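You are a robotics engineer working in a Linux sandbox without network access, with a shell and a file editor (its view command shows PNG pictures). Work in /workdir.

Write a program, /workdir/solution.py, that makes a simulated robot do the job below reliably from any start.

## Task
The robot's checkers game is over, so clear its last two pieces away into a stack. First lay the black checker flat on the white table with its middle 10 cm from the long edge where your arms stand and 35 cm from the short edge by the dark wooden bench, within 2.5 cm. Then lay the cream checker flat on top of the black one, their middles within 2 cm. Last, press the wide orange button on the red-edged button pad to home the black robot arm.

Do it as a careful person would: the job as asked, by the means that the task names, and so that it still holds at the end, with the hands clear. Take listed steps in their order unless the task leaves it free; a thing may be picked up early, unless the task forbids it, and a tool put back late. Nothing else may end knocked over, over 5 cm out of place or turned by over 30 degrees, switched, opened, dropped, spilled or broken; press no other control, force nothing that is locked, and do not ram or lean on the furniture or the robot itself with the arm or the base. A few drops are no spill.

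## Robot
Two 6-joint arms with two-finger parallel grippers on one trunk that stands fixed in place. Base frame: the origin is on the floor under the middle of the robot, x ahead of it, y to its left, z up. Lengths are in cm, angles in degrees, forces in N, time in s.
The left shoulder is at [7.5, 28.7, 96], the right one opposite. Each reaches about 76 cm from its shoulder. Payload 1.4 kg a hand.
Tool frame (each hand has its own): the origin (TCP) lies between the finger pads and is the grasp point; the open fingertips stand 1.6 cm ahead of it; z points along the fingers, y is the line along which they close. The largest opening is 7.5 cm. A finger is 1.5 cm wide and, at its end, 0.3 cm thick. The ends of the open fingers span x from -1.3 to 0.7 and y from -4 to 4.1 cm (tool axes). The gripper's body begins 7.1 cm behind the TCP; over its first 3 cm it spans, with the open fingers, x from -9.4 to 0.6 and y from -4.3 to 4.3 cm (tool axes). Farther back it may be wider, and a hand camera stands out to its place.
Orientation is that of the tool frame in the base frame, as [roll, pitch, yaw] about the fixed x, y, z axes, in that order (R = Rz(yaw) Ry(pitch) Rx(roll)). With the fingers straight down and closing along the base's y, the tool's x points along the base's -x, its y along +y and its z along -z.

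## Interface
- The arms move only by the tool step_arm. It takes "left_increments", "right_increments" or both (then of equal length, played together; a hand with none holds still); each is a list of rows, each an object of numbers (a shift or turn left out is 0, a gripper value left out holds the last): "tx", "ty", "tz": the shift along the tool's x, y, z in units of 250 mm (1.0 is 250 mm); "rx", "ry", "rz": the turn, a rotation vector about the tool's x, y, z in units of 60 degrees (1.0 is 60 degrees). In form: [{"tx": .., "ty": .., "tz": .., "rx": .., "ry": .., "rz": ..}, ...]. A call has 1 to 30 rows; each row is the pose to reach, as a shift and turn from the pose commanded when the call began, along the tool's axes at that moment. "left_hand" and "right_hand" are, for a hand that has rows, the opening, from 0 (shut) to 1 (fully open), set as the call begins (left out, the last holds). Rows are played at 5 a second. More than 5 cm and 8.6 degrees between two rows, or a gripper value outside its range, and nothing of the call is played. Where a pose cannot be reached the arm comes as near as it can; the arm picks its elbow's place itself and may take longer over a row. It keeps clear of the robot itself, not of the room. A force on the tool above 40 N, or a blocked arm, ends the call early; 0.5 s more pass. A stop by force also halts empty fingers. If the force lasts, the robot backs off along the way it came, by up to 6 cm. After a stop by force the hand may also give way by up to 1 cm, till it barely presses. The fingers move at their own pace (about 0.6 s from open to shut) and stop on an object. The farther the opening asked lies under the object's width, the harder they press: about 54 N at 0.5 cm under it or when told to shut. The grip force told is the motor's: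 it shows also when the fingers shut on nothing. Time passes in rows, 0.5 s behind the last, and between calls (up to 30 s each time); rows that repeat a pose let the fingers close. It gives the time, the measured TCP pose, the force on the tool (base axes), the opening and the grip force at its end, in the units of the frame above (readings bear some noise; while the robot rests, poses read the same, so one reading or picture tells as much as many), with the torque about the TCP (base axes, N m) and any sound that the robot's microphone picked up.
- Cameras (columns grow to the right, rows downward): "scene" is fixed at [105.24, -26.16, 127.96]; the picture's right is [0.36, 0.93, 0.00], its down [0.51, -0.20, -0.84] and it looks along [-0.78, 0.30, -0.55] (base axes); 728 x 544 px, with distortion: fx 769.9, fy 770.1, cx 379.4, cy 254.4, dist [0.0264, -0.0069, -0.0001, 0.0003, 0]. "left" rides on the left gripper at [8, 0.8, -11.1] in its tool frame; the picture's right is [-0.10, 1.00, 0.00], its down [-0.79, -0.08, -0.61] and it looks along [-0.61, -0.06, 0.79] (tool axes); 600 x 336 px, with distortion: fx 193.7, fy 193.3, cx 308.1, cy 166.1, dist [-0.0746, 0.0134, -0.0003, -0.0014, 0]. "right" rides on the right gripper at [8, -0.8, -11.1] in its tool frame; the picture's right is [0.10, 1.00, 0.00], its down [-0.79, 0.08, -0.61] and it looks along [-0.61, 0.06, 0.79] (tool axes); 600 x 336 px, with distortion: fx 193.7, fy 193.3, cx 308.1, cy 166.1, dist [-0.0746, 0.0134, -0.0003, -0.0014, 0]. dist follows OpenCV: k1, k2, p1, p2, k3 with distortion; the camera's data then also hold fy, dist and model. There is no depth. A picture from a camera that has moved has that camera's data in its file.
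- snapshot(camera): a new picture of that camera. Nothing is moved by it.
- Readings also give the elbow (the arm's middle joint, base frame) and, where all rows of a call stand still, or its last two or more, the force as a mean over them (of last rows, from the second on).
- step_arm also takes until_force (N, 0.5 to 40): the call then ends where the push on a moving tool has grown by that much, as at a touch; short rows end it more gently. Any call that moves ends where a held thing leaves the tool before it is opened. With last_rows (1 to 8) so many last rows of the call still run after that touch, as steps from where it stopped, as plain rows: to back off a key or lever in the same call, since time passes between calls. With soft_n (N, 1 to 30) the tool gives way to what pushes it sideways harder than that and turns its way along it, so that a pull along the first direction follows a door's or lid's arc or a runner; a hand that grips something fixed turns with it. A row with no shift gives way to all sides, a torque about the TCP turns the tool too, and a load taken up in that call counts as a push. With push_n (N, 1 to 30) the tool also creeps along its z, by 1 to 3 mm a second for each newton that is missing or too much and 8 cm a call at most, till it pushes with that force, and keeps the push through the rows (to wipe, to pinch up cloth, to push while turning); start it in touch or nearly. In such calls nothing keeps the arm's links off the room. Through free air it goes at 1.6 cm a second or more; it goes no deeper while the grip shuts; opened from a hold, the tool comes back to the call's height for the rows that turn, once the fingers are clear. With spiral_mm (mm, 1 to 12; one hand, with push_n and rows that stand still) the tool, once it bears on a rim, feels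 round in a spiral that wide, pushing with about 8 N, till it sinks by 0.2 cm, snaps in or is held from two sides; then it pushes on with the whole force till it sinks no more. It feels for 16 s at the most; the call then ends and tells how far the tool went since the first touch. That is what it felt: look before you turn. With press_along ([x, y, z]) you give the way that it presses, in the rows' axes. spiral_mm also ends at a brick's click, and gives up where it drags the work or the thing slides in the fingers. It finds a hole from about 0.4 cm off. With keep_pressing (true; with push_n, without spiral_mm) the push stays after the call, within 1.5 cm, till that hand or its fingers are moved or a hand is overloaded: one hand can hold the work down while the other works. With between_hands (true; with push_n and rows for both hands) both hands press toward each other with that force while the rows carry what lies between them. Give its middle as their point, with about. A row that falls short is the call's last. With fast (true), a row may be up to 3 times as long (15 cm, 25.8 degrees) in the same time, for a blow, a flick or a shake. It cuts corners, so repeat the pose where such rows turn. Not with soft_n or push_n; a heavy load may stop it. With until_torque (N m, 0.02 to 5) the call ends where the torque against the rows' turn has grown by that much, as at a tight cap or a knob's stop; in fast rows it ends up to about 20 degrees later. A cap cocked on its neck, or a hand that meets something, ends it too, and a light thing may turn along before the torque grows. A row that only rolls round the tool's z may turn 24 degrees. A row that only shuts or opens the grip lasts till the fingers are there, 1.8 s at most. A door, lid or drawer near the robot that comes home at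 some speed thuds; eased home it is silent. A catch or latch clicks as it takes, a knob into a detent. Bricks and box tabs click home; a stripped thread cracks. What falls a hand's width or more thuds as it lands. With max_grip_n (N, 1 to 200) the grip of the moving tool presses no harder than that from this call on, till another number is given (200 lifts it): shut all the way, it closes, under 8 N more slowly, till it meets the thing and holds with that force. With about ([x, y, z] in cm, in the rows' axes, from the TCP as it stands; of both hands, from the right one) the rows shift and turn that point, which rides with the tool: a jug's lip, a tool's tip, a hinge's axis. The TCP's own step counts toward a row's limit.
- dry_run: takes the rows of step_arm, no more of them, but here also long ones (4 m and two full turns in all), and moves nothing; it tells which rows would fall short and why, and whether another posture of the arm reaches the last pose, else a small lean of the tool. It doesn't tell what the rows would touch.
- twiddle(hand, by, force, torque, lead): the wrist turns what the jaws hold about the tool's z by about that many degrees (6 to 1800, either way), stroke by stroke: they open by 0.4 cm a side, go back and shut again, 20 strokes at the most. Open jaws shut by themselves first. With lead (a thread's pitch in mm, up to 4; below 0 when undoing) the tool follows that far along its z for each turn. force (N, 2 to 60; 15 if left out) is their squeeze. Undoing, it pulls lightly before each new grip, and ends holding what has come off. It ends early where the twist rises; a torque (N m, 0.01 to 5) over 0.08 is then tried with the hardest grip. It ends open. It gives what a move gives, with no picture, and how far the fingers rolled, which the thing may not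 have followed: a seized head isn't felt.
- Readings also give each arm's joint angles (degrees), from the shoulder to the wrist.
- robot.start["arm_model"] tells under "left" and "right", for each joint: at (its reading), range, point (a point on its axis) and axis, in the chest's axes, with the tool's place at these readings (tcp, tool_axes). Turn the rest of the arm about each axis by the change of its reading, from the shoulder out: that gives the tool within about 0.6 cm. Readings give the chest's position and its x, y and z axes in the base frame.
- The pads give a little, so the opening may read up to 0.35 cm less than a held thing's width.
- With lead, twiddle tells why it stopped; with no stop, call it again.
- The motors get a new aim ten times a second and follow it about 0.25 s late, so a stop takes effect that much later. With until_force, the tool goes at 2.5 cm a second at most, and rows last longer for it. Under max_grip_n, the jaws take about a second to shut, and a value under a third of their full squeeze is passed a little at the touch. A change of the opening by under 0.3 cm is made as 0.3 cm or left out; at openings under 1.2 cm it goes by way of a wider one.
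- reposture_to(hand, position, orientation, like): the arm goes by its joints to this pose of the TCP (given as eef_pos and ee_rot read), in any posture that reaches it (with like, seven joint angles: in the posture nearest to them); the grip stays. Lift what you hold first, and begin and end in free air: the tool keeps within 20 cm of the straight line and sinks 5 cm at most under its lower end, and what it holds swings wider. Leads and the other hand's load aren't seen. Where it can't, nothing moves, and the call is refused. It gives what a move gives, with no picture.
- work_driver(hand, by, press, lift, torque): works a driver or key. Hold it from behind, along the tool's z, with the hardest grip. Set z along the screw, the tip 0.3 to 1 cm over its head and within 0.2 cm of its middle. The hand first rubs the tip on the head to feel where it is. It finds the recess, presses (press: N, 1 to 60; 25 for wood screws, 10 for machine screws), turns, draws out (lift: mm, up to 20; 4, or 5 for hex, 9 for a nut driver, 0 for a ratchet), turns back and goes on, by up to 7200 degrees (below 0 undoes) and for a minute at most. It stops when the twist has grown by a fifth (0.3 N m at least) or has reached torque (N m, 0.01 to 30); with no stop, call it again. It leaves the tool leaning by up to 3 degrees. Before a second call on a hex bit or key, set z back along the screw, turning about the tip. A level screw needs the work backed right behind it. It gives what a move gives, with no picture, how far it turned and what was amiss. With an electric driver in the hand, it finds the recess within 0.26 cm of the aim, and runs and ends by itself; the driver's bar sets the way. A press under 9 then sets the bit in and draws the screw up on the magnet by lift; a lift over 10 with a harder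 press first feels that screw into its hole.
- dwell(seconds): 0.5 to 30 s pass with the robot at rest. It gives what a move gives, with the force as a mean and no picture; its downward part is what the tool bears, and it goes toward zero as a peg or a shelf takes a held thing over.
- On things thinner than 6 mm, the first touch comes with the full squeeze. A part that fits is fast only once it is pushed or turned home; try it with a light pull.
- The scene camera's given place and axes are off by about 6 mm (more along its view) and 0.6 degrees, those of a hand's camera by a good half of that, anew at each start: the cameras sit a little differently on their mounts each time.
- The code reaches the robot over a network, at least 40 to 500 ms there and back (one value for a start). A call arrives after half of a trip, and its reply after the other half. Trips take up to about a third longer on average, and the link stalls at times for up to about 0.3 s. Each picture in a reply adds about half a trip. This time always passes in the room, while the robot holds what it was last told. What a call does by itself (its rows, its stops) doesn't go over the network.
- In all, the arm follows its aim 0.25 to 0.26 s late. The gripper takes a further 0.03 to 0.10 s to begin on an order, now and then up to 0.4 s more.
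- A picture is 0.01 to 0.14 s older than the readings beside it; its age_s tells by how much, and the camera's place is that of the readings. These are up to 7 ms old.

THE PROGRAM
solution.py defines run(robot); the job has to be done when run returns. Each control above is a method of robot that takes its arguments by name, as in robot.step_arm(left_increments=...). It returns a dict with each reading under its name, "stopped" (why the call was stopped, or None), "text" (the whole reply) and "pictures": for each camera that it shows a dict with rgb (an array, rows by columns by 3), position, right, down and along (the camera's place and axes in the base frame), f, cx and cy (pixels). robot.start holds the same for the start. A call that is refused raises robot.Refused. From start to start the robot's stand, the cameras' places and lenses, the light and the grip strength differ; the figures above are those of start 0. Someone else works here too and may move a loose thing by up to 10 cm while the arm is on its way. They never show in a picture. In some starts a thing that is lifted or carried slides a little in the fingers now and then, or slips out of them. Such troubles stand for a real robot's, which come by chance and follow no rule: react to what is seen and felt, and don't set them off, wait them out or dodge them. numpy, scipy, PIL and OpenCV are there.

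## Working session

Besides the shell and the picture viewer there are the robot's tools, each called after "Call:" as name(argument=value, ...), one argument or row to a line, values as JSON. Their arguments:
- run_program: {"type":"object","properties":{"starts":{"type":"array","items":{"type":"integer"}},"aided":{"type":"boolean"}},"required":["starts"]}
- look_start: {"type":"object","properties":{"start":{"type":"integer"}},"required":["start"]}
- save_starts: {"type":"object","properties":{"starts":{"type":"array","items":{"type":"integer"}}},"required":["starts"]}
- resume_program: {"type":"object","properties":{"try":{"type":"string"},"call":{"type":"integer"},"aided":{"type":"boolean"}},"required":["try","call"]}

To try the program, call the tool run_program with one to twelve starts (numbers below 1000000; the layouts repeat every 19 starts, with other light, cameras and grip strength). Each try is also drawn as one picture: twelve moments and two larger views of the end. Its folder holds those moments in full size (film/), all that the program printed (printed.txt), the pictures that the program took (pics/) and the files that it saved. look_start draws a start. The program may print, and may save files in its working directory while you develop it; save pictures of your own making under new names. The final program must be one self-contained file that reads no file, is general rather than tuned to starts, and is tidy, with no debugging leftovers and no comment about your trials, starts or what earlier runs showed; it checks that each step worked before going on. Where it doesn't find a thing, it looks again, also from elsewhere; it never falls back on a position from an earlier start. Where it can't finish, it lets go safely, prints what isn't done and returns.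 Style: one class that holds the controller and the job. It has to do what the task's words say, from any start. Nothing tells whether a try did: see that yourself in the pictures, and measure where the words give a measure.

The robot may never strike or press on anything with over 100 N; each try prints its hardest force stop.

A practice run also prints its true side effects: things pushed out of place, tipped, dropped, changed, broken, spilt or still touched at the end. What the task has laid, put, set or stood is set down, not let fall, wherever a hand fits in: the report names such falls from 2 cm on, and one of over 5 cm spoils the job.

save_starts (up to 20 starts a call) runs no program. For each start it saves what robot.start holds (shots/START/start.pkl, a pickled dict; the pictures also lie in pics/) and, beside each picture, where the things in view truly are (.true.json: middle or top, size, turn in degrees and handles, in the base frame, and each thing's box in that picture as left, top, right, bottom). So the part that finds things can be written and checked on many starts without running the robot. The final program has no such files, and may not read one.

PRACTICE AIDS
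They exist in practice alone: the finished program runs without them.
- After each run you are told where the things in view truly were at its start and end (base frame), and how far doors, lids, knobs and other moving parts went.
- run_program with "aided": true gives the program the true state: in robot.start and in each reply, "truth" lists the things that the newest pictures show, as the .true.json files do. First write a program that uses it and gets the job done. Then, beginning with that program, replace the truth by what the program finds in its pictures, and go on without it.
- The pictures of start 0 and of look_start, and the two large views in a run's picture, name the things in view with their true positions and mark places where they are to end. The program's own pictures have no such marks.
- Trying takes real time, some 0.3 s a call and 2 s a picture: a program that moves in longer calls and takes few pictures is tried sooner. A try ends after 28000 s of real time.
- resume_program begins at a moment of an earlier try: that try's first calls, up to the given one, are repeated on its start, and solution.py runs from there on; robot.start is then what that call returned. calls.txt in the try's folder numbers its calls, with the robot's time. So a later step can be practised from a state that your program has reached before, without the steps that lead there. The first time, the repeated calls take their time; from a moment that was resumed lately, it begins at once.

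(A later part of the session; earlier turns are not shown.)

Call:
run_program(
  starts=[0,2,3,4,6,7],
  aided=true,
)

```text
start 0: the program crashed; ended at 46 s after 37 calls; force stops 0; side effects: none; picture: runs/008_start0/film.png
truly, at the start (base frame, cm): checker middle [60.1, -1.8, 76.1], turned 0.0 degrees; white table top [90.3, -14.0, 74.0], turned 0.0 degrees; checker middle [57.3, 3.7, 76.1], turned 0.0 degrees; home button middle [57.5, -26.5, 76.8], slid to -0.0 (shut 0.0, open 0.2); shoulder minus button middle [60.6, -24.9, 76.8], slid to -0.0 (shut 0.0, open 0.2); elbow minus button middle [60.6, -28.1, 76.8], slid to -0.0 (shut 0.0, open 0.2); down button middle [60.6, -31.3, 76.8], slid to -0.0 (shut 0.0, open 0.2); shoulder plus button middle [63.3, -24.9, 76.8], slid to -0.0 (shut 0.0, open 0.2); elbow plus button middle [63.3, -28.1, 76.8], slid to -0.0 (shut 0.0, open 0.2); go button middle [60.6, -34.9, 76.8], slid to -0.0 (shut 0.0, open 0.2); checkers board middle [60.7, -6.0, 75.0], turned 0.0 degrees; up button middle [63.3, -31.3, 76.8], slid to -0.0 (shut 0.0, open 0.2); button pad middle [65.5, -30.0, 75.3], turned -90.0 degrees
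truly, at the end (base frame, cm): checker middle [58.0, -3.2, 76.1], turned -4.0 degrees; checker middle [56.5, 2.5, 76.1], turned 2.0 degrees; home button middle [57.5, -26.5, 76.8], slid to -0.0 (shut 0.0, open 0.2); checkers board middle [60.2, -7.1, 75.0], turned 2.0 degrees; checkers board folding half middle [72.9, -6.7, 75.4], turned to 0.0 degrees (shut 180.0, open 0.0); shoulder minus button middle [60.6, -24.9, 76.8], slid to -0.0 (shut 0.0, open 0.2); shoulder plus button middle [63.3, -24.9, 76.8], slid to -0.0 (shut 0.0, open 0.2); elbow minus button middle [60.6, -28.1, 76.8], slid to -0.0 (shut 0.0, open 0.2); elbow plus button middle [63.3, -28.1, 76.8], slid to -0.0 (shut 0.0, open 0.2); button pad middle [65.5, -30.0, 75.3], turned -90.0 degrees; down button middle [60.6, -31.3, 76.8], slid to -0.0 (shut 0.0, open 0.2); up button middle [63.3, -31.3, 76.8], slid to -0.0 (shut 0.0, open 0.2); go button middle [60.6, -34.9, 76.8], slid to -0.0 (shut 0.0, open 0.2); save button middle [63.3, -34.9, 76.8], slid to -0.0 (shut 0.0, open 0.2); button pad power switch middle [67.3, -35.6, 77.0], slid to 1.2 (shut 0.0, open 1.2)
truly, parts that move: home button slides from 0 (shut) to 2 (open) mm: -0 at the start, -0 to -0 on the way, -0 at the end; shoulder minus button slides from 0 (shut) to 2 (open) mm: -0 at the start, -0 to -0 on the way, -0 at the end; elbow minus button slides from 0 (shut) to 2 (open) mm: -0 at the start, -0 to -0 on the way, -0 at the end; down button slides from 0 (shut) to 2 (open) mm: -0 at the start, -0 to -0 on the way, -0 at the end; shoulder plus button slides from 0 (shut) to 2 (open) mm: -0 at the start, -0 to -0 on the way, -0 at the end; elbow plus button slides from 0 (shut) to 2 (open) mm: -0 at the start, -0 to -0 on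 the way, -0 at the end; go button slides from 0 (shut) to 2 (open) mm: -0 at the start, -0 to -0 on the way, -0 at the end; up button slides from 0 (shut) to 2 (open) mm: -0 at the start, -0 to -0 on the way, -0 at the end
Traceback (most recent call last):
  File "solution.py", line 278, in run
    if x.lay('black',g,*x.pick('black',g)): break
       ~~~~~^^^^^^^^^^^^^^^^^^^^^^^^^^^^^^
TypeError: Value after * must be an iterable, not NoneType

start 2: the program crashed; ended at 74 s after 63 calls; force stops 0; side effects: board is still touched; picture: runs/008_start2/film.png
truly, at the start (base frame, cm): checker middle [50.1, 3.2, 76.1], turned 0.0 degrees; white table top [80.3, -9.0, 74.0], turned 0.0 degrees; checker middle [47.3, 8.7, 76.1], turned 0.0 degrees; home button middle [47.5, -21.5, 76.8], slid to -0.0 (shut 0.0, open 0.2); checkers board middle [50.7, -1.0, 75.0], turned 0.0 degrees; shoulder minus button middle [50.6, -19.9, 76.8], slid to -0.0 (shut 0.0, open 0.2); elbow minus button middle [50.6, -23.1, 76.8], slid to -0.0 (shut 0.0, open 0.2); checkers board folding half middle [63.4, -1.0, 75.4], turned to 0.0 degrees (shut 180.0, open 0.0); shoulder plus button middle [53.3, -19.9, 76.8], slid to -0.0 (shut 0.0, open 0.2); down button middle [50.6, -26.3, 76.8], slid to -0.0 (shut 0.0, open 0.2); elbow plus button middle [53.3, -23.1, 76.8], slid to -0.0 (shut 0.0, open 0.2); up button middle [53.3, -26.3, 76.8], slid to -0.0 (shut 0.0, open 0.2); go button middle [50.6, -29.9, 76.8], slid to -0.0 (shut 0.0, open 0.2); button pad middle [55.5, -25.0, 75.3], turned -90.0 degrees; save button middle [53.3, -29.9, 76.8], slid to -0.0 (shut 0.0, open 0.2)
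truly, at the end (base frame, cm): checker middle [49.1, 4.1, 76.1], turned -1.0 degrees; white table top [80.3, -9.0, 74.0], turned 0.0 degrees; checker middle [47.1, 9.0, 76.1], turned 0.0 degrees; home button middle [47.5, -21.5, 76.8], slid to -0.0 (shut 0.0, open 0.2); checkers board middle [50.5, -0.7, 75.0], turned 0.0 degrees; checkers board folding half middle [63.2, -0.7, 75.4], turned to 0.0 degrees (shut 180.0, open 0.0); shoulder minus button middle [50.6, -19.9, 76.8], slid to -0.0 (shut 0.0, open 0.2); shoulder plus button middle [53.3, -19.9, 76.8], slid to -0.0 (shut 0.0, open 0.2); elbow minus button middle [50.6, -23.1, 76.8], slid to -0.0 (shut 0.0, open 0.2); elbow plus button middle [53.3, -23.1, 76.8], slid to -0.0 (shut 0.0, open 0.2); button pad middle [55.5, -25.0, 75.3], turned -90.0 degrees; down button middle [50.6, -26.3, 76.8], slid to -0.0 (shut 0.0, open 0.2); up button middle [53.3, -26.3, 76.8], slid to -0.0 (shut 0.0, open 0.2); go button middle [50.6, -29.9, 76.8], slid to -0.0 (shut 0.0, open 0.2); save button middle [53.3, -29.9, 76.8], slid to -0.0 (shut 0.0, open 0.2); button pad power switch middle [57.3, -30.6, 77.0], slid to 1.2 (shut 0.0, open 1.2)
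truly, parts that move: home button slides from 0 (shut) to 2 (open) mm: -0 at the start, -0 to -0 on the way, -0 at the end; shoulder minus button slides from 0 (shut) to 2 (open) mm: -0 at the start, -0 to -0 on the way, -0 at the end; elbow minus button slides from 0 (shut) to 2 (open) mm: -0 at the start, -0 to -0 on the way, -0 at the end; checkers board folding half turns from 180 (shut) to 0 (open) degrees: 0 at the start, 0 to 0 on the way, 0 at the end; shoulder plus button slides from 0 (shut) to 2 (open) mm: -0 at the start, -0 to -0 on the way, -0 at the end; down button slides from 0 (shut) to 2 (open) mm: -0 at the start, -0 to -0 on the way, -0 at the end; elbow plus button slides from 0 (shut) to 2 (open) mm: -0 at the start, -0 to -0 on the way, -0 at the end; up button slides from 0 (shut) to 2 (open) mm: -0 at the start, -0 to -0 on the way, -0 at the end
Traceback (most recent call last):
  File "solution.py", line 278, in run
    if x.lay('black',g,*x.pick('black',g)): break
       ~~~~~^^^^^^^^^^^^^^^^^^^^^^^^^^^^^^
TypeError: Value after * must be an iterable, not NoneType

start 3: the program ran to its end; ended at 94 s after 74 calls; force stops 0; side effects: none; picture: runs/008_start3/film.png
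truly, at the start (base frame, cm): checker middle [55.1, 8.2, 76.1], turned 0.0 degrees; white table top [85.3, -4.0, 74.0], turned 0.0 degrees; checker middle [52.3, 13.7, 76.1], turned 0.0 degrees; home button middle [52.5, -16.5, 76.8], slid to -0.0 (shut 0.0, open 0.2); shoulder minus button middle [55.6, -14.9, 76.8], slid to -0.0 (shut 0.0, open 0.2); elbow minus button middle [55.6, -18.1, 76.8], slid to -0.0 (shut 0.0, open 0.2); down button middle [55.6, -21.3, 76.8], slid to -0.0 (shut 0.0, open 0.2); go button middle [55.6, -24.9, 76.8], slid to -0.0 (shut 0.0, open 0.2); shoulder plus button middle [58.3, -14.9, 76.8], slid to -0.0 (shut 0.0, open 0.2); elbow plus button middle [58.3, -18.1, 76.8], slid to -0.0 (shut 0.0, open 0.2); up button middle [58.3, -21.3, 76.8], slid to -0.0 (shut 0.0, open 0.2); button pad middle [60.5, -20.0, 75.3], turned -90.0 degrees; save button middle [58.3, -24.9, 76.8], slid to -0.0 (shut 0.0, open 0.2); checkers board middle [55.7, 4.0, 75.0], turned 0.0 degrees; button pad power switch middle [62.3, -25.6, 77.0], slid to 1.2 (shut 0.0, open 1.2); checkers board folding half middle [68.4, 4.0, 75.4], turned to 0.0 degrees (shut 180.0, open 0.0)
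truly, at the end (base frame, cm): checker middle [54.9, 25.0, 74.3], turned 19.0 degrees; checker middle [54.9, 25.0, 74.8], turned 14.0 degrees; home button middle [52.5, -16.5, 76.8], slid to -0.0 (shut 0.0, open 0.2); elbow minus button middle [55.6, -18.1, 76.8], slid to -0.0 (shut 0.0, open 0.2); down button middle [55.6, -21.3, 76.8], slid to -0.0 (shut 0.0, open 0.2); shoulder minus button middle [55.6, -14.9, 76.8], slid to -0.0 (shut 0.0, open 0.2); go button middle [55.6, -24.9, 76.8], slid to -0.0 (shut 0.0, open 0.2); elbow plus button middle [58.3, -18.1, 76.8], slid to -0.0 (shut 0.0, open 0.2); up button middle [58.3, -21.3, 76.8], slid to -0.0 (shut 0.0, open 0.2); shoulder plus button middle [58.3, -14.9, 76.8], slid to -0.0 (shut 0.0, open 0.2); button pad middle [60.5, -20.0, 75.3], turned -90.0 degrees; save button middle [58.3, -24.9, 76.8], slid to -0.0 (shut 0.0, open 0.2); button pad power switch middle [62.3, -25.6, 77.0], slid to 1.2 (shut 0.0, open 1.2); checkers board middle [55.7, 3.9, 75.0], turned 0.0 degrees; game clock rocker middle [55.5, -48.7, 80.0], turned to -5.0 degrees (shut -5.0, open 5.0); game clock power switch middle [62.7, -43.2, 76.2], slid to 1.2 (shut 0.0, open 1.2)
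truly, parts that move: home button slides from 0 (shut) to 2 (open) mm: -0 at the start, -0 to 2.5 on the way, -0 at the end; shoulder minus button slides from 0 (shut) to 2 (open) mm: -0 at the start, -0 to -0 on the way, -0 at the end; elbow minus button slides from 0 (shut) to 2 (open) mm: -0 at the start, -0 to -0 on the way, -0 at the end; down button slides from 0 (shut) to 2 (open) mm: -0 at the start, -0 to -0 on the way, -0 at the end; go button slides from 0 (shut) to 2 (open) mm: -0 at the start, -0 to -0 on the way, -0 at the end; shoulder plus button slides from 0 (shut) to 2 (open) mm: -0 at the start, -0 to -0 on the way, -0 at the end; elbow plus button slides from 0 (shut) to 2 (open) mm: -0 at the start, -0 to -0 on the way, -0 at the end; up button slides from 0 (shut) to 2 (open) mm: -0 at the start, -0 to -0 on the way, -0 at the end

start 4: the program crashed; ended at 3 s after 2 calls; force stops 0; side effects: none; picture: runs/008_start4/film.png
truly, at the start (base frame, cm): checker middle [55.1, 13.2, 76.1], turned 0.0 degrees; white table top [85.3, 1.0, 74.0], turned 0.0 degrees; checker middle [52.3, 18.7, 76.1], turned 0.0 degrees; home button middle [52.5, -11.5, 76.8], slid to -0.0 (shut 0.0, open 0.2); shoulder minus button middle [55.6, -9.9, 76.8], slid to -0.0 (shut 0.0, open 0.2); elbow minus button middle [55.6, -13.1, 76.8], slid to -0.0 (shut 0.0, open 0.2); down button middle [55.6, -16.3, 76.8], slid to -0.0 (shut 0.0, open 0.2); checkers board middle [55.7, 9.0, 75.0], turned 0.0 degrees; shoulder plus button middle [58.3, -9.9, 76.8], slid to -0.0 (shut 0.0, open 0.2); elbow plus button middle [58.3, -13.1, 76.8], slid to -0.0 (shut 0.0, open 0.2); go button middle [55.6, -19.9, 76.8], slid to -0.0 (shut 0.0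, open 0.2); up button middle [58.3, -16.3, 76.8], slid to -0.0 (shut 0.0, open 0.2); button pad middle [60.5, -15.0, 75.3], turned -90.0 degrees; save button middle [58.3, -19.9, 76.8], slid to -0.0 (shut 0.0, open 0.2); button pad power switch middle [62.3, -20.6, 77.0], slid to 1.2 (shut 0.0, open 1.2); checkers board folding half middle [68.4, 9.0, 75.4], turned to 0.0 degrees (shut 180.0, open 0.0)
truly, at the end (base frame, cm): checker middle [55.1, 13.2, 76.1], turned 0.0 degrees; checker middle [52.3, 18.7, 76.1], turned 0.0 degrees; home button middle [52.5, -11.5, 76.8], slid to -0.0 (shut 0.0, open 0.2); shoulder minus button middle [55.6, -9.9, 76.8], slid to -0.0 (shut 0.0, open 0.2); elbow minus button middle [55.6, -13.1, 76.8], slid to -0.0 (shut 0.0, open 0.2); down button middle [55.6, -16.3, 76.8], slid to -0.0 (shut 0.0, open 0.2); shoulder plus button middle [58.3, -9.9, 76.8], slid to -0.0 (shut 0.0, open 0.2); checkers board middle [55.7, 9.0, 75.0], turned 0.0 degrees; elbow plus button middle [58.3, -13.1, 76.8], slid to -0.0 (shut 0.0, open 0.2); go button middle [55.6, -19.9, 76.8], slid to -0.0 (shut 0.0, open 0.2); up button middle [58.3, -16.3, 76.8], slid to -0.0 (shut 0.0, open 0.2); button pad middle [60.5, -15.0, 75.3], turned -90.0 degrees; save button middle [58.3, -19.9, 76.8], slid to -0.0 (shut 0.0, open 0.2); button pad power switch middle [62.3, -20.6, 77.0], slid to 1.2 (shut 0.0, open 1.2); checkers board folding half middle [68.4, 9.0, 75.4], turned to 0.0 degrees (shut 180.0, open 0.0)
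truly, parts that move: home button slides from 0 (shut) to 2 (open) mm: -0 at the start, -0 to -0 on the way, -0 at the end; shoulder minus button slides from 0 (shut) to 2 (open) mm: -0 at the start, -0 to -0 on the way, -0 at the end; elbow minus button slides from 0 (shut) to 2 (open) mm: -0 at the start, -0 to -0 on the way, -0 at the end; down button slides from 0 (shut) to 2 (open) mm: -0 at the start, -0 to -0 on the way, -0 at the end; shoulder plus button slides from 0 (shut) to 2 (open) mm: -0 at the start, -0 to -0 on the way, -0 at the end; elbow plus button slides from 0 (shut) to 2 (open) mm: -0 at the start, -0 to -0 on the way, -0 at the end; go button slides from 0 (shut) to 2 (open) mm: -0 at the start, -0 to -0 on the way, -0 at the end; up button slides from 0 (shut) to 2 (open) mm: -0 at the start, -0 to -0 on the way, -0 at the end
Traceback (most recent call last):
  File "solution.py", line 276, in run
    x.travel(H,[(np.array([x.centre[0]-21,x.centre[1]+29,92]),tool(0,20))],opening=7.5,tag='survey'); v=x.look(H,False); x.arms[H].mount=mount_shift(v)[0]; x.look(H)
                                                                                                                                         ~~~~~~~~~~~~~~^^^
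TypeError: 'NoneType' object is not subscriptable

start 6: the program crashed; ended at 3 s after 2 calls; force stops 0; side effects: none; picture: runs/008_start6/film.png
truly, at the start (base frame, cm): checker middle [60.1, 8.2, 76.1], turned 0.0 degrees; white table top [90.3, -4.0, 74.0], turned 0.0 degrees; checker middle [57.3, 13.7, 76.1], turned 0.0 degrees; home button middle [57.5, -16.5, 76.8], slid to -0.0 (shut 0.0, open 0.2); shoulder minus button middle [60.6, -14.9, 76.8], slid to -0.0 (shut 0.0, open 0.2); elbow minus button middle [60.6, -18.1, 76.8], slid to -0.0 (shut 0.0, open 0.2); down button middle [60.6, -21.3, 76.8], slid to -0.0 (shut 0.0, open 0.2); shoulder plus button middle [63.3, -14.9, 76.8], slid to -0.0 (shut 0.0, open 0.2); go button middle [60.6, -24.9, 76.8], slid to -0.0 (shut 0.0, open 0.2); elbow plus button middle [63.3, -18.1, 76.8], slid to -0.0 (shut 0.0, open 0.2); checkers board middle [60.7, 4.0, 75.0], turned 0.0 degrees; up button middle [63.3, -21.3, 76.8], slid to -0.0 (shut 0.0, open 0.2); button pad middle [65.5, -20.0, 75.3], turned -90.0 degrees; save button middle [63.3, -24.9, 76.8], slid to -0.0 (shut 0.0, open 0.2); button pad power switch middle [67.3, -25.6, 77.0], slid to 1.2 (shut 0.0, open 1.2)
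truly, at the end (base frame, cm): checker middle [60.1, 8.2, 76.1], turned 0.0 degrees; white table top [90.3, -4.0, 74.0], turned 0.0 degrees; checker middle [57.3, 13.7, 76.1], turned 0.0 degrees; home button middle [57.5, -16.5, 76.8], slid to -0.0 (shut 0.0, open 0.2); shoulder minus button middle [60.6, -14.9, 76.8], slid to -0.0 (shut 0.0, open 0.2); elbow minus button middle [60.6, -18.1, 76.8], slid to -0.0 (shut 0.0, open 0.2); down button middle [60.6, -21.3, 76.8], slid to -0.0 (shut 0.0, open 0.2); shoulder plus button middle [63.3, -14.9, 76.8], slid to -0.0 (shut 0.0, open 0.2); go button middle [60.6, -24.9, 76.8], slid to -0.0 (shut 0.0, open 0.2); elbow plus button middle [63.3, -18.1, 76.8], slid to -0.0 (shut 0.0, open 0.2); checkers board middle [60.7, 4.0, 75.0], turned 0.0 degrees; up button middle [63.3, -21.3, 76.8], slid to -0.0 (shut 0.0, open 0.2); button pad middle [65.5, -20.0, 75.3], turned -90.0 degrees; save button middle [63.3, -24.9, 76.8], slid to -0.0 (shut 0.0, open 0.2); button pad power switch middle [67.3, -25.6, 77.0], slid to 1.2 (shut 0.0, open 1.2); checkers board folding half middle [73.4, 4.0, 75.4], turned to 0.0 degrees (shut 180.0, open 0.0)
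truly, parts that move: home button slides from 0 (shut) to 2 (open) mm: -0 at the start, -0 to -0 on the way, -0 at the end; shoulder minus button slides from 0 (shut) to 2 (open) mm: -0 at the start, -0 to -0 on the way, -0 at the end; elbow minus button slides from 0 (shut) to 2 (open) mm: -0 at the start, -0 to -0 on the way, -0 at the end; down button slides from 0 (shut) to 2 (open) mm: -0 at the start, -0 to -0 on the way, -0 at the end; shoulder plus button slides from 0 (shut) to 2 (open) mm: -0 at the start, -0 to -0 on the way, -0 at the end; go button slides from 0 (shut) to 2 (open) mm: -0 at the start, -0 to -0 on the way, -0 at the end; elbow plus button slides from 0 (shut) to 2 (open) mm: -0 at the start, -0 to -0 on the way, -0 at the end; up button slides from 0 (shut) to 2 (open) mm: -0 at the start, -0 to -0 on the way, -0 at the end
Traceback (most recent call last):
  File "solution.py", line 276, in run
    x.travel(H,[(np.array([x.centre[0]-21,x.centre[1]+29,92]),tool(0,20))],opening=7.5,tag='survey'); v=x.look(H,False); x.arms[H].mount=mount_shift(v)[0]; x.look(H)
                                                                                                                                         ~~~~~~~~~~~~~~^^^
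TypeError: 'NoneType' object is not subscriptable

start 7: the program crashed; ended at 72 s after 63 calls; force stops 0; side effects: none; picture: runs/008_start7/film.png
truly, at the start (base frame, cm): checker middle [50.1, -1.8, 76.1], turned 0.0 degrees; white table top [80.3, -14.0, 74.0], turned 0.0 degrees; checker middle [47.3, 3.7, 76.1], turned 0.0 degrees; home button middle [47.5, -26.5, 76.8], slid to -0.0 (shut 0.0, open 0.2); shoulder minus button middle [50.6, -24.9, 76.8], slid to -0.0 (shut 0.0, open 0.2); checkers board middle [50.7, -6.0, 75.0], turned 0.0 degrees; elbow minus button middle [50.6, -28.1, 76.8], slid to -0.0 (shut 0.0, open 0.2); shoulder plus button middle [53.3, -24.9, 76.8], slid to -0.0 (shut 0.0, open 0.2); down button middle [50.6, -31.3, 76.8], slid to -0.0 (shut 0.0, open 0.2); elbow plus button middle [53.3, -28.1, 76.8], slid to -0.0 (shut 0.0, open 0.2); up button middle [53.3, -31.3, 76.8], slid to -0.0 (shut 0.0, open 0.2); button pad middle [55.5, -30.0, 75.3], turned -90.0 degrees; go button middle [50.6, -34.9, 76.8], slid to -0.0 (shut 0.0, open 0.2); save button middle [53.3, -34.9, 76.8], slid to -0.0 (shut 0.0, open 0.2); button pad power switch middle [57.3, -35.6, 77.0], slid to 1.2 (shut 0.0, open 1.2); checkers board folding half middle [63.4, -6.0, 75.4], turned to 0.0 degrees (shut 180.0, open 0.0)
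truly, at the end (base frame, cm): checker middle [50.1, -1.8, 76.1], turned 0.0 degrees; checker middle [47.3, 3.7, 76.1], turned 0.0 degrees; home button middle [47.5, -26.5, 76.8], slid to -0.0 (shut 0.0, open 0.2); checkers board middle [50.7, -6.0, 75.0], turned 0.0 degrees; checkers board folding half middle [63.5, -6.0, 75.4], turned to 0.0 degrees (shut 180.0, open 0.0); shoulder minus button middle [50.6, -24.9, 76.8], slid to -0.0 (shut 0.0, open 0.2); shoulder plus button middle [53.3, -24.9, 76.8], slid to -0.0 (shut 0.0, open 0.2); elbow minus button middle [50.6, -28.1, 76.8], slid to -0.0 (shut 0.0, open 0.2); elbow plus button middle [53.3, -28.1, 76.8], slid to -0.0 (shut 0.0, open 0.2); button pad middle [55.5, -30.0, 75.3], turned -90.0 degrees; down button middle [50.6, -31.3, 76.8], slid to -0.0 (shut 0.0, open 0.2); up button middle [53.3, -31.3, 76.8], slid to -0.0 (shut 0.0, open 0.2); go button middle [50.6, -34.9, 76.8], slid to -0.0 (shut 0.0, open 0.2); save button middle [53.3, -34.9, 76.8], slid to -0.0 (shut 0.0, open 0.2); button pad power switch middle [57.3, -35.6, 77.0], slid to 1.2 (shut 0.0, open 1.2)
truly, parts that move: home button slides from 0 (shut) to 2 (open) mm: -0 at the start, -0 to -0 on the way, -0 at the end; shoulder minus button slides from 0 (shut) to 2 (open) mm: -0 at the start, -0 to -0 on the way, -0 at the end; elbow minus button slides from 0 (shut) to 2 (open) mm: -0 at the start, -0 to -0 on the way, -0 at the end; shoulder plus button slides from 0 (shut) to 2 (open) mm: -0 at the start, -0 to -0 on the way, -0 at the end; down button slides from 0 (shut) to 2 (open) mm: -0 at the start, -0 to -0 on the way, -0 at the end; elbow plus button slides from 0 (shut) to 2 (open) mm: -0 at the start, -0 to -0 on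 the way, -0 at the end; up button slides from 0 (shut) to 2 (open) mm: -0 at the start, -0 to -0 on the way, -0 at the end; go button slides from 0 (shut) to 2 (open) mm: -0 at the start, -0 to -0 on the way, -0 at the end
Traceback (most recent call last):
  File "solution.py", line 278, in run
    if x.lay('black',g,*x.pick('black',g)): break
       ~~~~~^^^^^^^^^^^^^^^^^^^^^^^^^^^^^^
TypeError: Value after * must be an iterable, not NoneType
```

```bash
cd /workdir; ls; ls work runs; cat work/geo.py work/board.py
```

```text
pics
runs
shots
solution.py
start0
work
runs:
002_start4
003_start8
004_start1
004_start5
004_start8
005_start1
005_start8
006_start1
006_start8
007_start1
007_start8
008_start0
008_start2
008_start3
008_start4
008_start6
008_start7

work:
base.py
board.py
ctl.py
geo.py
h1.png
h5.png
h8.png
kin.py
lib.py
m0.png
m1.png
m2.png
mont.py
short.sh
t1.py
t2.py
t3.py
t4.py
t5.py
t6.py
z.png
import cv2, numpy as np
from types import SimpleNamespace
from scipy.spatial.transform import Rotation as Rot
from scipy import ndimage
def view_of(pic):
    rgb=np.asarray(pic['rgb'],np.uint8)
    u,_,vt=np.linalg.svd(np.column_stack([pic['right'],pic['down'],pic['along']]))
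    K=np.array([[pic['f'],0,pic['cx']],[0,pic.get('fy',pic['f']),pic['cy']],[0,0,1.]])
    return SimpleNamespace(rgb=rgb,grey=rgb.astype(np.float32).mean(2),p=np.array(pic['position'],float),R=u@vt,K=K,dist=np.array(pic.get('dist',np.zeros(5)),float))
def pixels(v,c):
    z=np.maximum(c[...,2],1e-3); x,y=np.clip(c[...,0]/z,-3,3),np.clip(c[...,1]/z,-3,3)
    k1,k2,p1,p2,k3=v.dist; r2=x*x+y*y; g=1+r2*(k1+r2*(k2+r2*k3))
    return np.stack([v.K[0,0]*(x*g+2*p1*x*y+p2*(r2+2*x*x))+v.K[0,2], v.K[1,1]*(y*g+p1*(r2+2*y*y)+2*p2*x*y)+v.K[1,2]],-1)
def project(v,P): return pixels(v,(np.asarray(P)-v.p)@v.R)
def rect(v,x0,x1,y0,y1,z,res):
    X,Y=np.meshgrid(np.arange(x0,x1,res),np.arange(y0,y1,res),indexing='ij')
    uv=project(v,np.stack([X,Y,np.full_like(X,z)],-1)).astype(np.float32)
    return cv2.remap(v.rgb,uv[...,0],uv[...,1],cv2.INTER_CUBIC)
from geo import *
SQUARE=2.775
def turn(deg,axis='z'): return Rot.from_euler(axis,deg,degrees=True).as_matrix()
def spin(v): return Rot.from_rotvec(v,degrees=True).as_matrix()
def posed(v,p,R): return SimpleNamespace(**{**vars(v),'p':p,'R':R})
def sample(img,uv):
    uv=np.asarray(uv,np.float32); flat=uv.reshape(-1,uv.shape[-2],2)
    out=cv2.remap(img,flat[...,0],flat[...,1],cv2.INTER_LINEAR,borderMode=cv2.BORDER_CONSTANT,borderValue=0)
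    return out.reshape(uv.shape[:-1]+img.shape[2:])
def open_mask(v,tcp=None,Rt=None,width=None):
    m=np.zeros(v.grey.shape,np.float32); m[2:-2,2:-2]=1
    if tcp is not None:
        w=width/2
        for s in (-1,1):
            pts=np.array([[x,s*(w+y),z] for x,y,z in [(.5,-.1,1.7),(.5,.4,1.7),(-.9,-.1,1.7),(1.6,-.1,-6),(1.6,2.4,-6),(-3,-.1,-6),(1.,1.5,-2)]])
            cv2.fillConvexPoly(m,cv2.convexHull(np.round(project(v,tcp+pts@Rt.T)).astype(np.int32)),0)
        pts=np.array([[x,y,z] for x,z in((-4,-6.3),(2,-6.3),(1,-12)) for y in(-5,5)])
        cv2.fillConvexPoly(m,cv2.convexHull(np.round(project(v,tcp+pts@Rt.T)).astype(np.int32)),0)
    return m
def match_board(v,centre,yaw,reach):
    n=8; cell=SQUARE/n; r=int(reach/cell); half=3*n+r+2
    g=np.arange(-half,half+1)*cell
    X,Y=np.meshgrid(g,g,indexing='ij')
    uv=project(v,centre+np.stack([X,Y,0*X],-1)@turn(yaw).T)
    img=np.log(cv2.blur(sample(v.grey,uv),(3,3))+25); ok=sample(v.mask,uv)>.99
    a,b,c,d=img[:-4,:-4],img[4:,4:],img[:-4,4:],img[4:,:-4]
    ok=ok[:-4,:-4]&ok[4:,4:]&ok[:-4,4:]&ok[4:,:-4]
    fit=[ok*(np.clip(s/.4,0,1)-.35) for s in (np.minimum(a,b)-np.maximum(c,d),np.minimum(c,d)-np.maximum(a,b))]
    score=sum(fit[(i+j)%2][i*n:i*n+2*r+1,j*n:j*n+2*r+1] for i in range(7) for j in range(7))
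    score=cv2.blur(score.astype(np.float32),(3,3))
    i,j=np.unravel_index(score.argmax(),score.shape)
    return score[i,j],turn(yaw)@np.array([i-r,j-r,0])*cell
def board_edges():
    P,N=[],[]
    for i in range(8):
        for j in range(8):
            if (i+j)%2: continue
            mid=np.array([i-3.5,j-3.5,0])
            for n in np.array([[1,0,0],[-1,0,0],[0,1,0],[0,-1,0]]):
                for t in (-.27,0,.27):
                    P.append((mid-n/2+t*np.cross(n,[0,0,1]))*SQUARE); N.append(n)
    return np.array(P),np.array(N,float)
def align(v,centre,yaw,spans=(1.,.7,.5,.4)):
    P,N=board_edges(); P=centre+P@turn(yaw).T; N=N@turn(yaw).T; T=np.cross(N,[0,0,1])
    grey=cv2.GaussianBlur(v.grey,(0,0),.6)
    k=np.linspace(-1,1,25)
    for span in spans:
        uv=project(v,P); t=project(v,P+.1*T)-uv; t/=np.linalg.norm(t,axis=1,keepdims=True)+1e-9
        n=t[:,::-1]*[1,-1]; scale=np.sum((project(v,P+.1*N)-uv)*n,1)*10; n*=np.sign(scale)[:,None]; scale=np.abs(scale)
        half=np.maximum(scale*span,2.)
        line=uv[:,None]+(half[:,None]*k)[...,None]*n[:,None]
        prof=sum(sample(grey,line+s*t[:,None]) for s in(-1,0,1))/3
        grad=np.gradient(prof,axis=1)/(half[:,None]/12)
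        b=grad.argmax(1); ar=np.arange(len(b))
        w=np.clip(grad-.6*grad.max(1,keepdims=True),0,None)*(np.abs(np.arange(25)-b[:,None])*half[:,None]/12<2)
        off=(w*k).sum(1)/(w.sum(1)+1e-9)*half
        usable=(sample(v.mask,line).min(1)>.99)&(scale*SQUARE>4.5)
        good=usable&(b>1)&(b<23)&(grad[ar,b]>4)&(prof[:,-4:].mean(1)>prof[:,:4].mean(1)+8)
        if good.sum()<30: return None
        Pg,ng,target=P[good],n[good],(uv+off[:,None]*n)[good]
        def moved(x): return posed(v,centre+spin(x[:3])@(v.p-centre)+x[3:],spin(x[:3])@v.R)
        def res(x): return np.sum((project(moved(x),Pg)-target)*ng,1)
        sol=least_squares(res,np.zeros(6),loss='cauchy',f_scale=span*span*1.5,diff_step=None)
        v=moved(sol.x); inl=np.abs(sol.fun)<.6
    v.quality=(int(inl.sum()),int(usable.sum()),float(np.sqrt(np.mean(sol.fun[inl]**2))))
    v.dbg=(target,inl,sol.fun,Pg)
    return v
from scipy.optimize import least_squares
def find_board(v,z=75.8):
    c0=np.array([62,0,z]); best=max(((*match_board(v,c0,y,40),y) for y in range(-90,90,4)),key=lambda t:t[0])
    return best[0],c0+best[1],best[2]
def draw(v,centre,yaw):
    im=cv2.resize(v.rgb,None,fx=2,fy=2,interpolation=cv2.INTER_CUBIC)
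    im[cv2.resize(v.mask,None,fx=2,fy=2)<.5,2]=110
    if hasattr(v,'dbg'):
        for t,i in zip(*v.dbg[:2]): cv2.circle(im,tuple(np.round(t*2+.5).astype(int)),1,(0,255,0) if i else (255,0,0),-1)
    return im
def hand_views(path,hand='left'):
    import pickle
    L=pickle.load(open(path,'rb')); last=L[0][1]; tag='start'
    b=[t for t in last['truth'] if t['name']=='checkers board'][0]['centre']
    centre=np.array([b[0]+6.3,b[1],75.8])
    for t,r in L:
        if hand+'_eef_pos' in r: last=r; tag=t
        if hand in r.get('pictures',{}):
            v=view_of(r['pictures'][hand]); v.tcp=np.array(last[hand+'_eef_pos']); v.Rt=Rot.from_euler('xyz',last[hand+'_ee_rot'],degrees=True).as_matrix()
            v.width=last[hand+'_grip_width']; v.mask=open_mask(v,v.tcp,v.Rt,v.width); v.tag=tag; v.centre=centre; v.read=last; v.truth=r.get('truth')
            yield v
def search(v,centre,yaw,rng=(-6,-3,0,3,6),reach=2.5):
    out=[]
    for a in rng:
        for b in rng:
            for c in rng:
                D=spin([a,b,c]); w=posed(v,v.tcp+D@(v.p-v.tcp),D@v.R)
                sc,sh=match_board(w,centre,yaw,reach); out.append((sc,posed(w,w.p-sh,w.R)))
    out.sort(key=lambda t:-t[0])
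    fits=[f for f in (align(w,centre,yaw) for _,w in out[:4]) if f]
    return out[0][0],max(fits,key=lambda f:2*f.quality[0]-f.quality[1]) if fits else None
TIP=np.array([.5,0,1.55])
def tip_pixels(v,guess):
    out=[]
    for u0,v0 in np.round(guess).astype(int)-[16,16]:
        win=cv2.resize(v.grey[v0:v0+32,u0:u0+32],None,fx=8,fy=8,interpolation=cv2.INTER_CUBIC)
        lo,hi=np.percentile(win,3),np.median(win[:64])
        lab,_=ndimage.label(win<(lo+hi)/2)
        k=np.bincount(lab[-1],minlength=2)[1:].argmax()+1
        r,c=np.nonzero(lab==k)
        if hi<lo+50 or len(r)<200 or r.min()<8: return None
        top=r<r.min()+24
        if np.ptp(c[top])>56: return None
        out.append([u0+(c[top].mean()+.5)/8-.5,v0+r.min()/8-.5])
    return np.array(out)
def mount_shift(v):
    ends=v.tcp+(TIP+np.outer([-1,1],[0,v.width/2+.105,0]))@v.Rt.T
    seen=tip_pixels(v,project(v,ends))
    if seen is None: return None
    sol=least_squares(lambda x:(project(posed(v,v.p+v.Rt@x,v.R),ends)-seen).ravel(),np.zeros(3))
    return sol.x,sol.fun
```

```bash
cd /workdir; cat work/ctl.py; sed -n '/^class A(C)/,$p' solution.py
```

```text
import pickle
np.set_printoptions(precision=2, suppress=True, linewidth=200)
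OUT=open('out.txt','w')
def say(*a): print(*a,file=OUT,flush=True)
UP=np.array([0,0,1.])
LAG=np.array([.15,.75,0,.5,.3,.15,.2])
FINE=np.array([.1,.7,0,0,.15,0,0])
def rotvec(R): return Rot.from_matrix(R).as_rotvec(degrees=True)
def unit(v): return v/np.linalg.norm(v)
def kinematics(model,q):
    R,t,joints=np.eye(3),np.zeros(3),[]
    for at,point,axis,angle in zip(model['at'],np.array(model['point']),np.array(model['axis']),q):
        joints.append((R@point+t,R@axis))
        S=spin(axis*(angle-at)); t=t+R@(point-S@point); R=R@S
    tcp=R@model['tcp']+t
    J=np.array([np.r_[np.radians(np.cross(a,tcp-p)),a] for p,a in joints]).T
    return tcp,R@np.transpose(model['tool_axes']),J
class C:
    def __init__(s,robot):
        s.robot=robot; s.now=robot.start; s.log=[('start',robot.start)]; s.arms={}
        for h in('left','right'):
            s.arms[h]=SimpleNamespace(model=robot.start['arm_model'][h],cmd=s.reading(h),D=np.eye(3),dp=np.zeros(3),mount=np.zeros(3),known=False)
        s.chest=np.array(robot.start['chest position'])
        b=[t for t in robot.start['truth'] if t['name']=='checkers board'][0]['centre']
        s.centre=np.array([b[0]+6.3,b[1],75.8])
    def reading(s,h): return np.array(s.now[h+'_eef_pos'],float),Rot.from_euler('xyz',s.now[h+'_ee_rot'],degrees=True).as_matrix()
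    def tip(s,h):
        p,R=s.reading(h); a=s.arms[h]; R=a.D@R; return p+a.dp+R@TIP
    def frame(s,h): return s.arms[h].D@s.reading(h)[1]
    def play(s,h,poses,tag='',opening=None,**kw):
        a=s.arms[h]; p0,R0=a.cmd
        rows=[dict(zip(('tx','ty','tz','rx','ry','rz'),map(float,np.r_[R0.T@(p-p0)/25,rotvec(R0.T@R)/60]))) for p,R in poses]
        if opening is not None: kw[h+'_hand']=opening/7.5
        s.now=s.robot.step_arm(**{h+'_increments':rows},**kw)
        a.cmd=s.reading(h) if s.now['stopped'] else poses[-1]
        s.log.append((tag,dict(s.now,cmd=a.cmd)))
        if s.now['stopped']: say('STOP',s.now['stopped'])
        return not s.now['stopped']
    def solve(s,h,p,R,q):
        for _ in range(8):
            P,RR,J=kinematics(s.arms[h].model,q)
            q=q+np.clip(np.linalg.solve(J.T@J+1e-4*np.eye(7),J.T@np.r_[p-s.chest-P,rotvec(R@RR.T)]),-10,10)
        return q,J
    def travel(s,h,way,step=2.5,**kw):
        a=s.arms[h]; p,R=s.reading(h); q,_=s.solve(h,p,R,np.array(s.now[h+'_joint angles'])); poses=[]; lead=np.zeros(7)
        for P,RR in way:
            p1,R1=P-RR@TIP-a.dp,a.D.T@RR; rv=rotvec(R1@R.T)
            n=int(np.ceil(max(np.linalg.norm(p1-p)/step,np.linalg.norm(rv)/(2.2*step),1)))
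            for f in np.arange(1,n+1)/n:
                pf,Rf=p+f*(p1-p),spin(f*rv)@R
                qf,J=s.solve(h,pf,Rf,q); lead=np.clip(lead+4*(qf-q),-LAG,LAG); q=qf
                d=J@lead; poses.append((pf+d[:3],spin(d[3:])@Rf))
            p,R=p1,R1
        poses.append(poses[-1])
        return all(s.play(h,poses[i:i+30],**kw) for i in range(0,len(poses),30))
    def nudge(s,h,target,boost=1.,**kw):
        p,R=s.reading(h); _,_,J=kinematics(s.arms[h].model,s.now[h+'_joint angles'])
        Jt=J[:3]+np.radians(np.cross(J[3:].T,R@TIP).T); use=[0,1,4]
        dq=np.zeros(7); dq[use]=np.linalg.solve(Jt[:,use],target-s.tip(h))
        lead=FINE*boost*np.clip(dq/.15,-1,1)
        n=int(np.ceil(np.linalg.norm(target-s.tip(h))/.6))
        ds=[J@(dq*f+lead) for f in np.arange(1,n+1)/n]
        return s.play(h,[(p+d[:3],spin(d[3:])@R) for d in ds+ds[-1:]],**kw)
    def hold(s,h,rows=1,**kw): return s.play(h,[s.reading(h)]*rows,**kw)
    def snap(s,c):
        r=s.robot.snapshot(camera=c); s.log.append(('snap',r)); s.truth=r.get('truth'); return view_of(r['pictures'][c])
    def look(s,h,fit=True):
        a=s.arms[h]; v=s.snap(h); v.tcp,v.Rt=s.reading(h); v.width=s.now[h+'_grip_width']
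        v.p=v.p+v.Rt@a.mount; v.mask=open_mask(v,v.tcp,v.Rt,v.width)
        if not fit: return v
        w=align(posed(v,v.tcp+a.dp+a.D@(v.p-v.tcp),a.D@v.R),s.centre,0) if a.known else search(v,s.centre,0)[1]
        if w and w.quality[0]>100:
            a.D=w.R@v.R.T; a.dp=w.p+a.D@(v.tcp-v.p)-v.tcp; a.known=True
        say('   look',w and w.quality[:2],a.dp,rotvec(a.D))
        return v
    def checkers(s): return [(t['centre'],t['tilt']) for t in s.truth if t['name']=='checker']
    def save(s): pickle.dump(s.log,open('log.pkl','wb'))
def tool(az,tilt): return turn(az)@turn(-tilt,'y')@np.diag([-1.,1,-1])

def base_of(h): return np.array([6,30 if h=='left' else -30,96.])
def azimuth(h,P): d=P-base_of(h); return np.degrees(np.arctan2(d[1],d[0]))
def tilt_for(h,P,least=15):
    az=azimuth(h,P); sh=base_of(h)+2*turn(az)[:,0]
    for t in range(least,60):
        R=tool(az,t)
        if np.linalg.norm(P+R@(np.array([-4.4,0,-24.05])-TIP)-sh)<(48. if t<36 else 48.+(t-36)*.16): return t
    return t
END=.28
class A(C):
    def snap(s,c):
        v=C.snap(s,c)
        for t in s.truth:
            if t['name']=='checker':
                k=min(s.disc,key=lambda k:np.linalg.norm(s.disc[k]-t['centre'])) if len(s.checkers())==1 else None
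        ch=[np.array(c) for c,t in s.checkers()]
        if len(ch)==2:
            e=lambda a,b:np.linalg.norm(a-s.disc['black'])**.5+np.linalg.norm(b-s.disc['cream'])**.5
            if e(*ch)>e(*ch[::-1]): ch=ch[::-1]
            s.disc=dict(black=ch[0],cream=ch[1])
        elif ch: s.disc[k]=ch[0]
        for t in s.truth:
            if t['name']=='home button': s.button=np.array(t['handles'][0])
        say('   truth',c,s.checkers(),[(t['name'][:6],t['centre'],t['yaw']) for t in s.truth if t['name'] in('checkers board','button pad')])
        return v
    def descend(s,h,P,T):
        for i,ht in enumerate((.55,.15,0,0,0)):
            if (s.tip(h)-P)[2]<ht+.1 and ht>0: continue
            s.nudge(h,P+ht*UP,boost=1+.2*max(0,i-2)); e=(s.tip(h)-P)@T; say('  down',ht,e,s.now[h+'_force'])
            if e[2]<.1: break
    def pick(s,k,goal):
        H='left'
        for _ in range(4):
            b=s.disc[k].copy(); az=azimuth(H,b); T=turn(az); u=T[:,0]; tilt=max(tilt_for(H,b),tilt_for(H,goal)); R=tool(az,tilt); say('PICK',k,b,tilt)
            s.travel(H,[(b+[0,0,6]-2*u,R)],opening=4,tag='hover'); s.look(H)
            if np.linalg.norm(b-s.disc[k])>1: continue
            P=b+[0,0,-.28+END*np.cos(np.radians(tilt))]+u*np.interp(tilt,[12,43],[-.42,-.05])
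            s.travel(H,[(P+[0,0,1.4],R)],step=1.2,tag='near'); say(' near',(s.tip(H)-P)@T); s.look(H)
            if np.linalg.norm(b-s.disc[k])>1: continue
            s.descend(H,P,T); s.hold(H,tag='landed'); s.look(H); say(' LANDED',(s.tip(H)-P)@T)
            s.hold(H,7,opening=0,max_grip_n=20,tag='closed'); say(' closed',s.now[H+'_grip_width'],s.now[H+'_gripper_force'],(s.tip(H)-P)@T)
            off=(s.tip(H)-b)@T
            s.travel(H,[(P+[0,0,1.6],R)],step=.8,tag='lifted'); s.look(H); say(' lifted',s.now[H+'_grip_width'],(s.tip(H)-P)@T,(s.tip(H)-s.disc[k])@T)
            if s.now[H+'_grip_width']>1.7: return tilt,off
            s.hold(H,opening=4)
    def lay(s,k,goal,tilt,off):
        H='left'; az=azimuth(H,goal); T=turn(az); R=tool(az,tilt); P=goal+T@off; say('LAY',k,goal)
        top=np.r_[P[:2],s.tip(H)[2]]
        s.travel(H,[(top,R),(P+1.5*UP,R)],step=1.2,tag='carried'); s.look(H); say(' carried',s.now[H+'_grip_width'],(s.tip(H)-P)@T,(s.tip(H)-s.disc[k])@T)
        if s.now[H+'_grip_width']>1.7:
            s.descend(H,P,T); s.hold(H,tag='set'); s.look(H); say(' SET',(s.tip(H)-P)@T)
            ok=True
        else: ok=False
        s.hold(H,3,opening=3.6,tag='opened'); say(' opened',(s.tip(H)-P)@T)
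        s.travel(H,[(s.tip(H)+2*UP,R),(P+7*UP-4*T[:,0],R)],step=1.5,tag='clear'); s.look(H); s.snap('scene')
        return ok
def run(robot):
    x=A(robot); H='left'
    try:
        ch=sorted({tuple(t['centre']) for t in robot.start['truth'] if t['name']=='checker'},key=lambda c:c[1])
        x.disc=dict(black=np.array(ch[0]),cream=np.array(ch[1])); g=np.array([ch[0][0]-.1,ch[0][1]+16.8,74.28])
        x.travel(H,[(np.array([x.centre[0]-21,x.centre[1]+29,92]),tool(0,20))],opening=7.5,tag='survey'); v=x.look(H,False); x.arms[H].mount=mount_shift(v)[0]; x.look(H)
        for _ in range(3):
            if x.lay('black',g,*x.pick('black',g)): break
        for _ in range(3):
            g=x.disc['black']+[0,0,.56]
            if x.lay('cream',g,*x.pick('cream',g)): break
        x.travel(H,[(x.tip(H)+6*UP-3*np.array([1,0,0]),x.frame(H)),(np.array([40,28,92.]),tool(0,15))],tag='park')
        H='right'; x.snap('scene'); b=x.button; az=azimuth(H,b); T=turn(az); u=T[:,0]; tilt=tilt_for(H,b+UP,8); R=tool(az,tilt); say('BUTTON',b,tilt)
        x.travel(H,[(b+[-7,0,13],tool(0,20))],tag='rsurvey'); x.look(H)
        x.travel(H,[(b+5*UP-u,R)],opening=0,max_grip_n=10,tag='rhover'); x.look(H)
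        P=x.button-.4*u+.28*UP
        x.travel(H,[(P+1.3*UP,R)],step=1.2,tag='rnear'); x.look(H)
        x.descend(H,P,T)
        for d in (.3,.6,1.,1.4):
            x.nudge(H,P-d*UP,tag='press'); say(' press',d,(x.tip(H)-P)@T,x.now[H+'_force'],[l for l in x.now['text'].split('\n') if 'sound' in l or 'click' in l],[k for k in x.now if 'sound' in k])
            x.snap(H); say([t['now'] for t in x.truth if t['name']=='home button'])
        x.travel(H,[(P+2*UP,R),(P+12*UP-8*u,R)],tag='rup'); say(x.now['text'].split('\n')[-3:]); x.snap('scene')
    finally:
        x.save()
```

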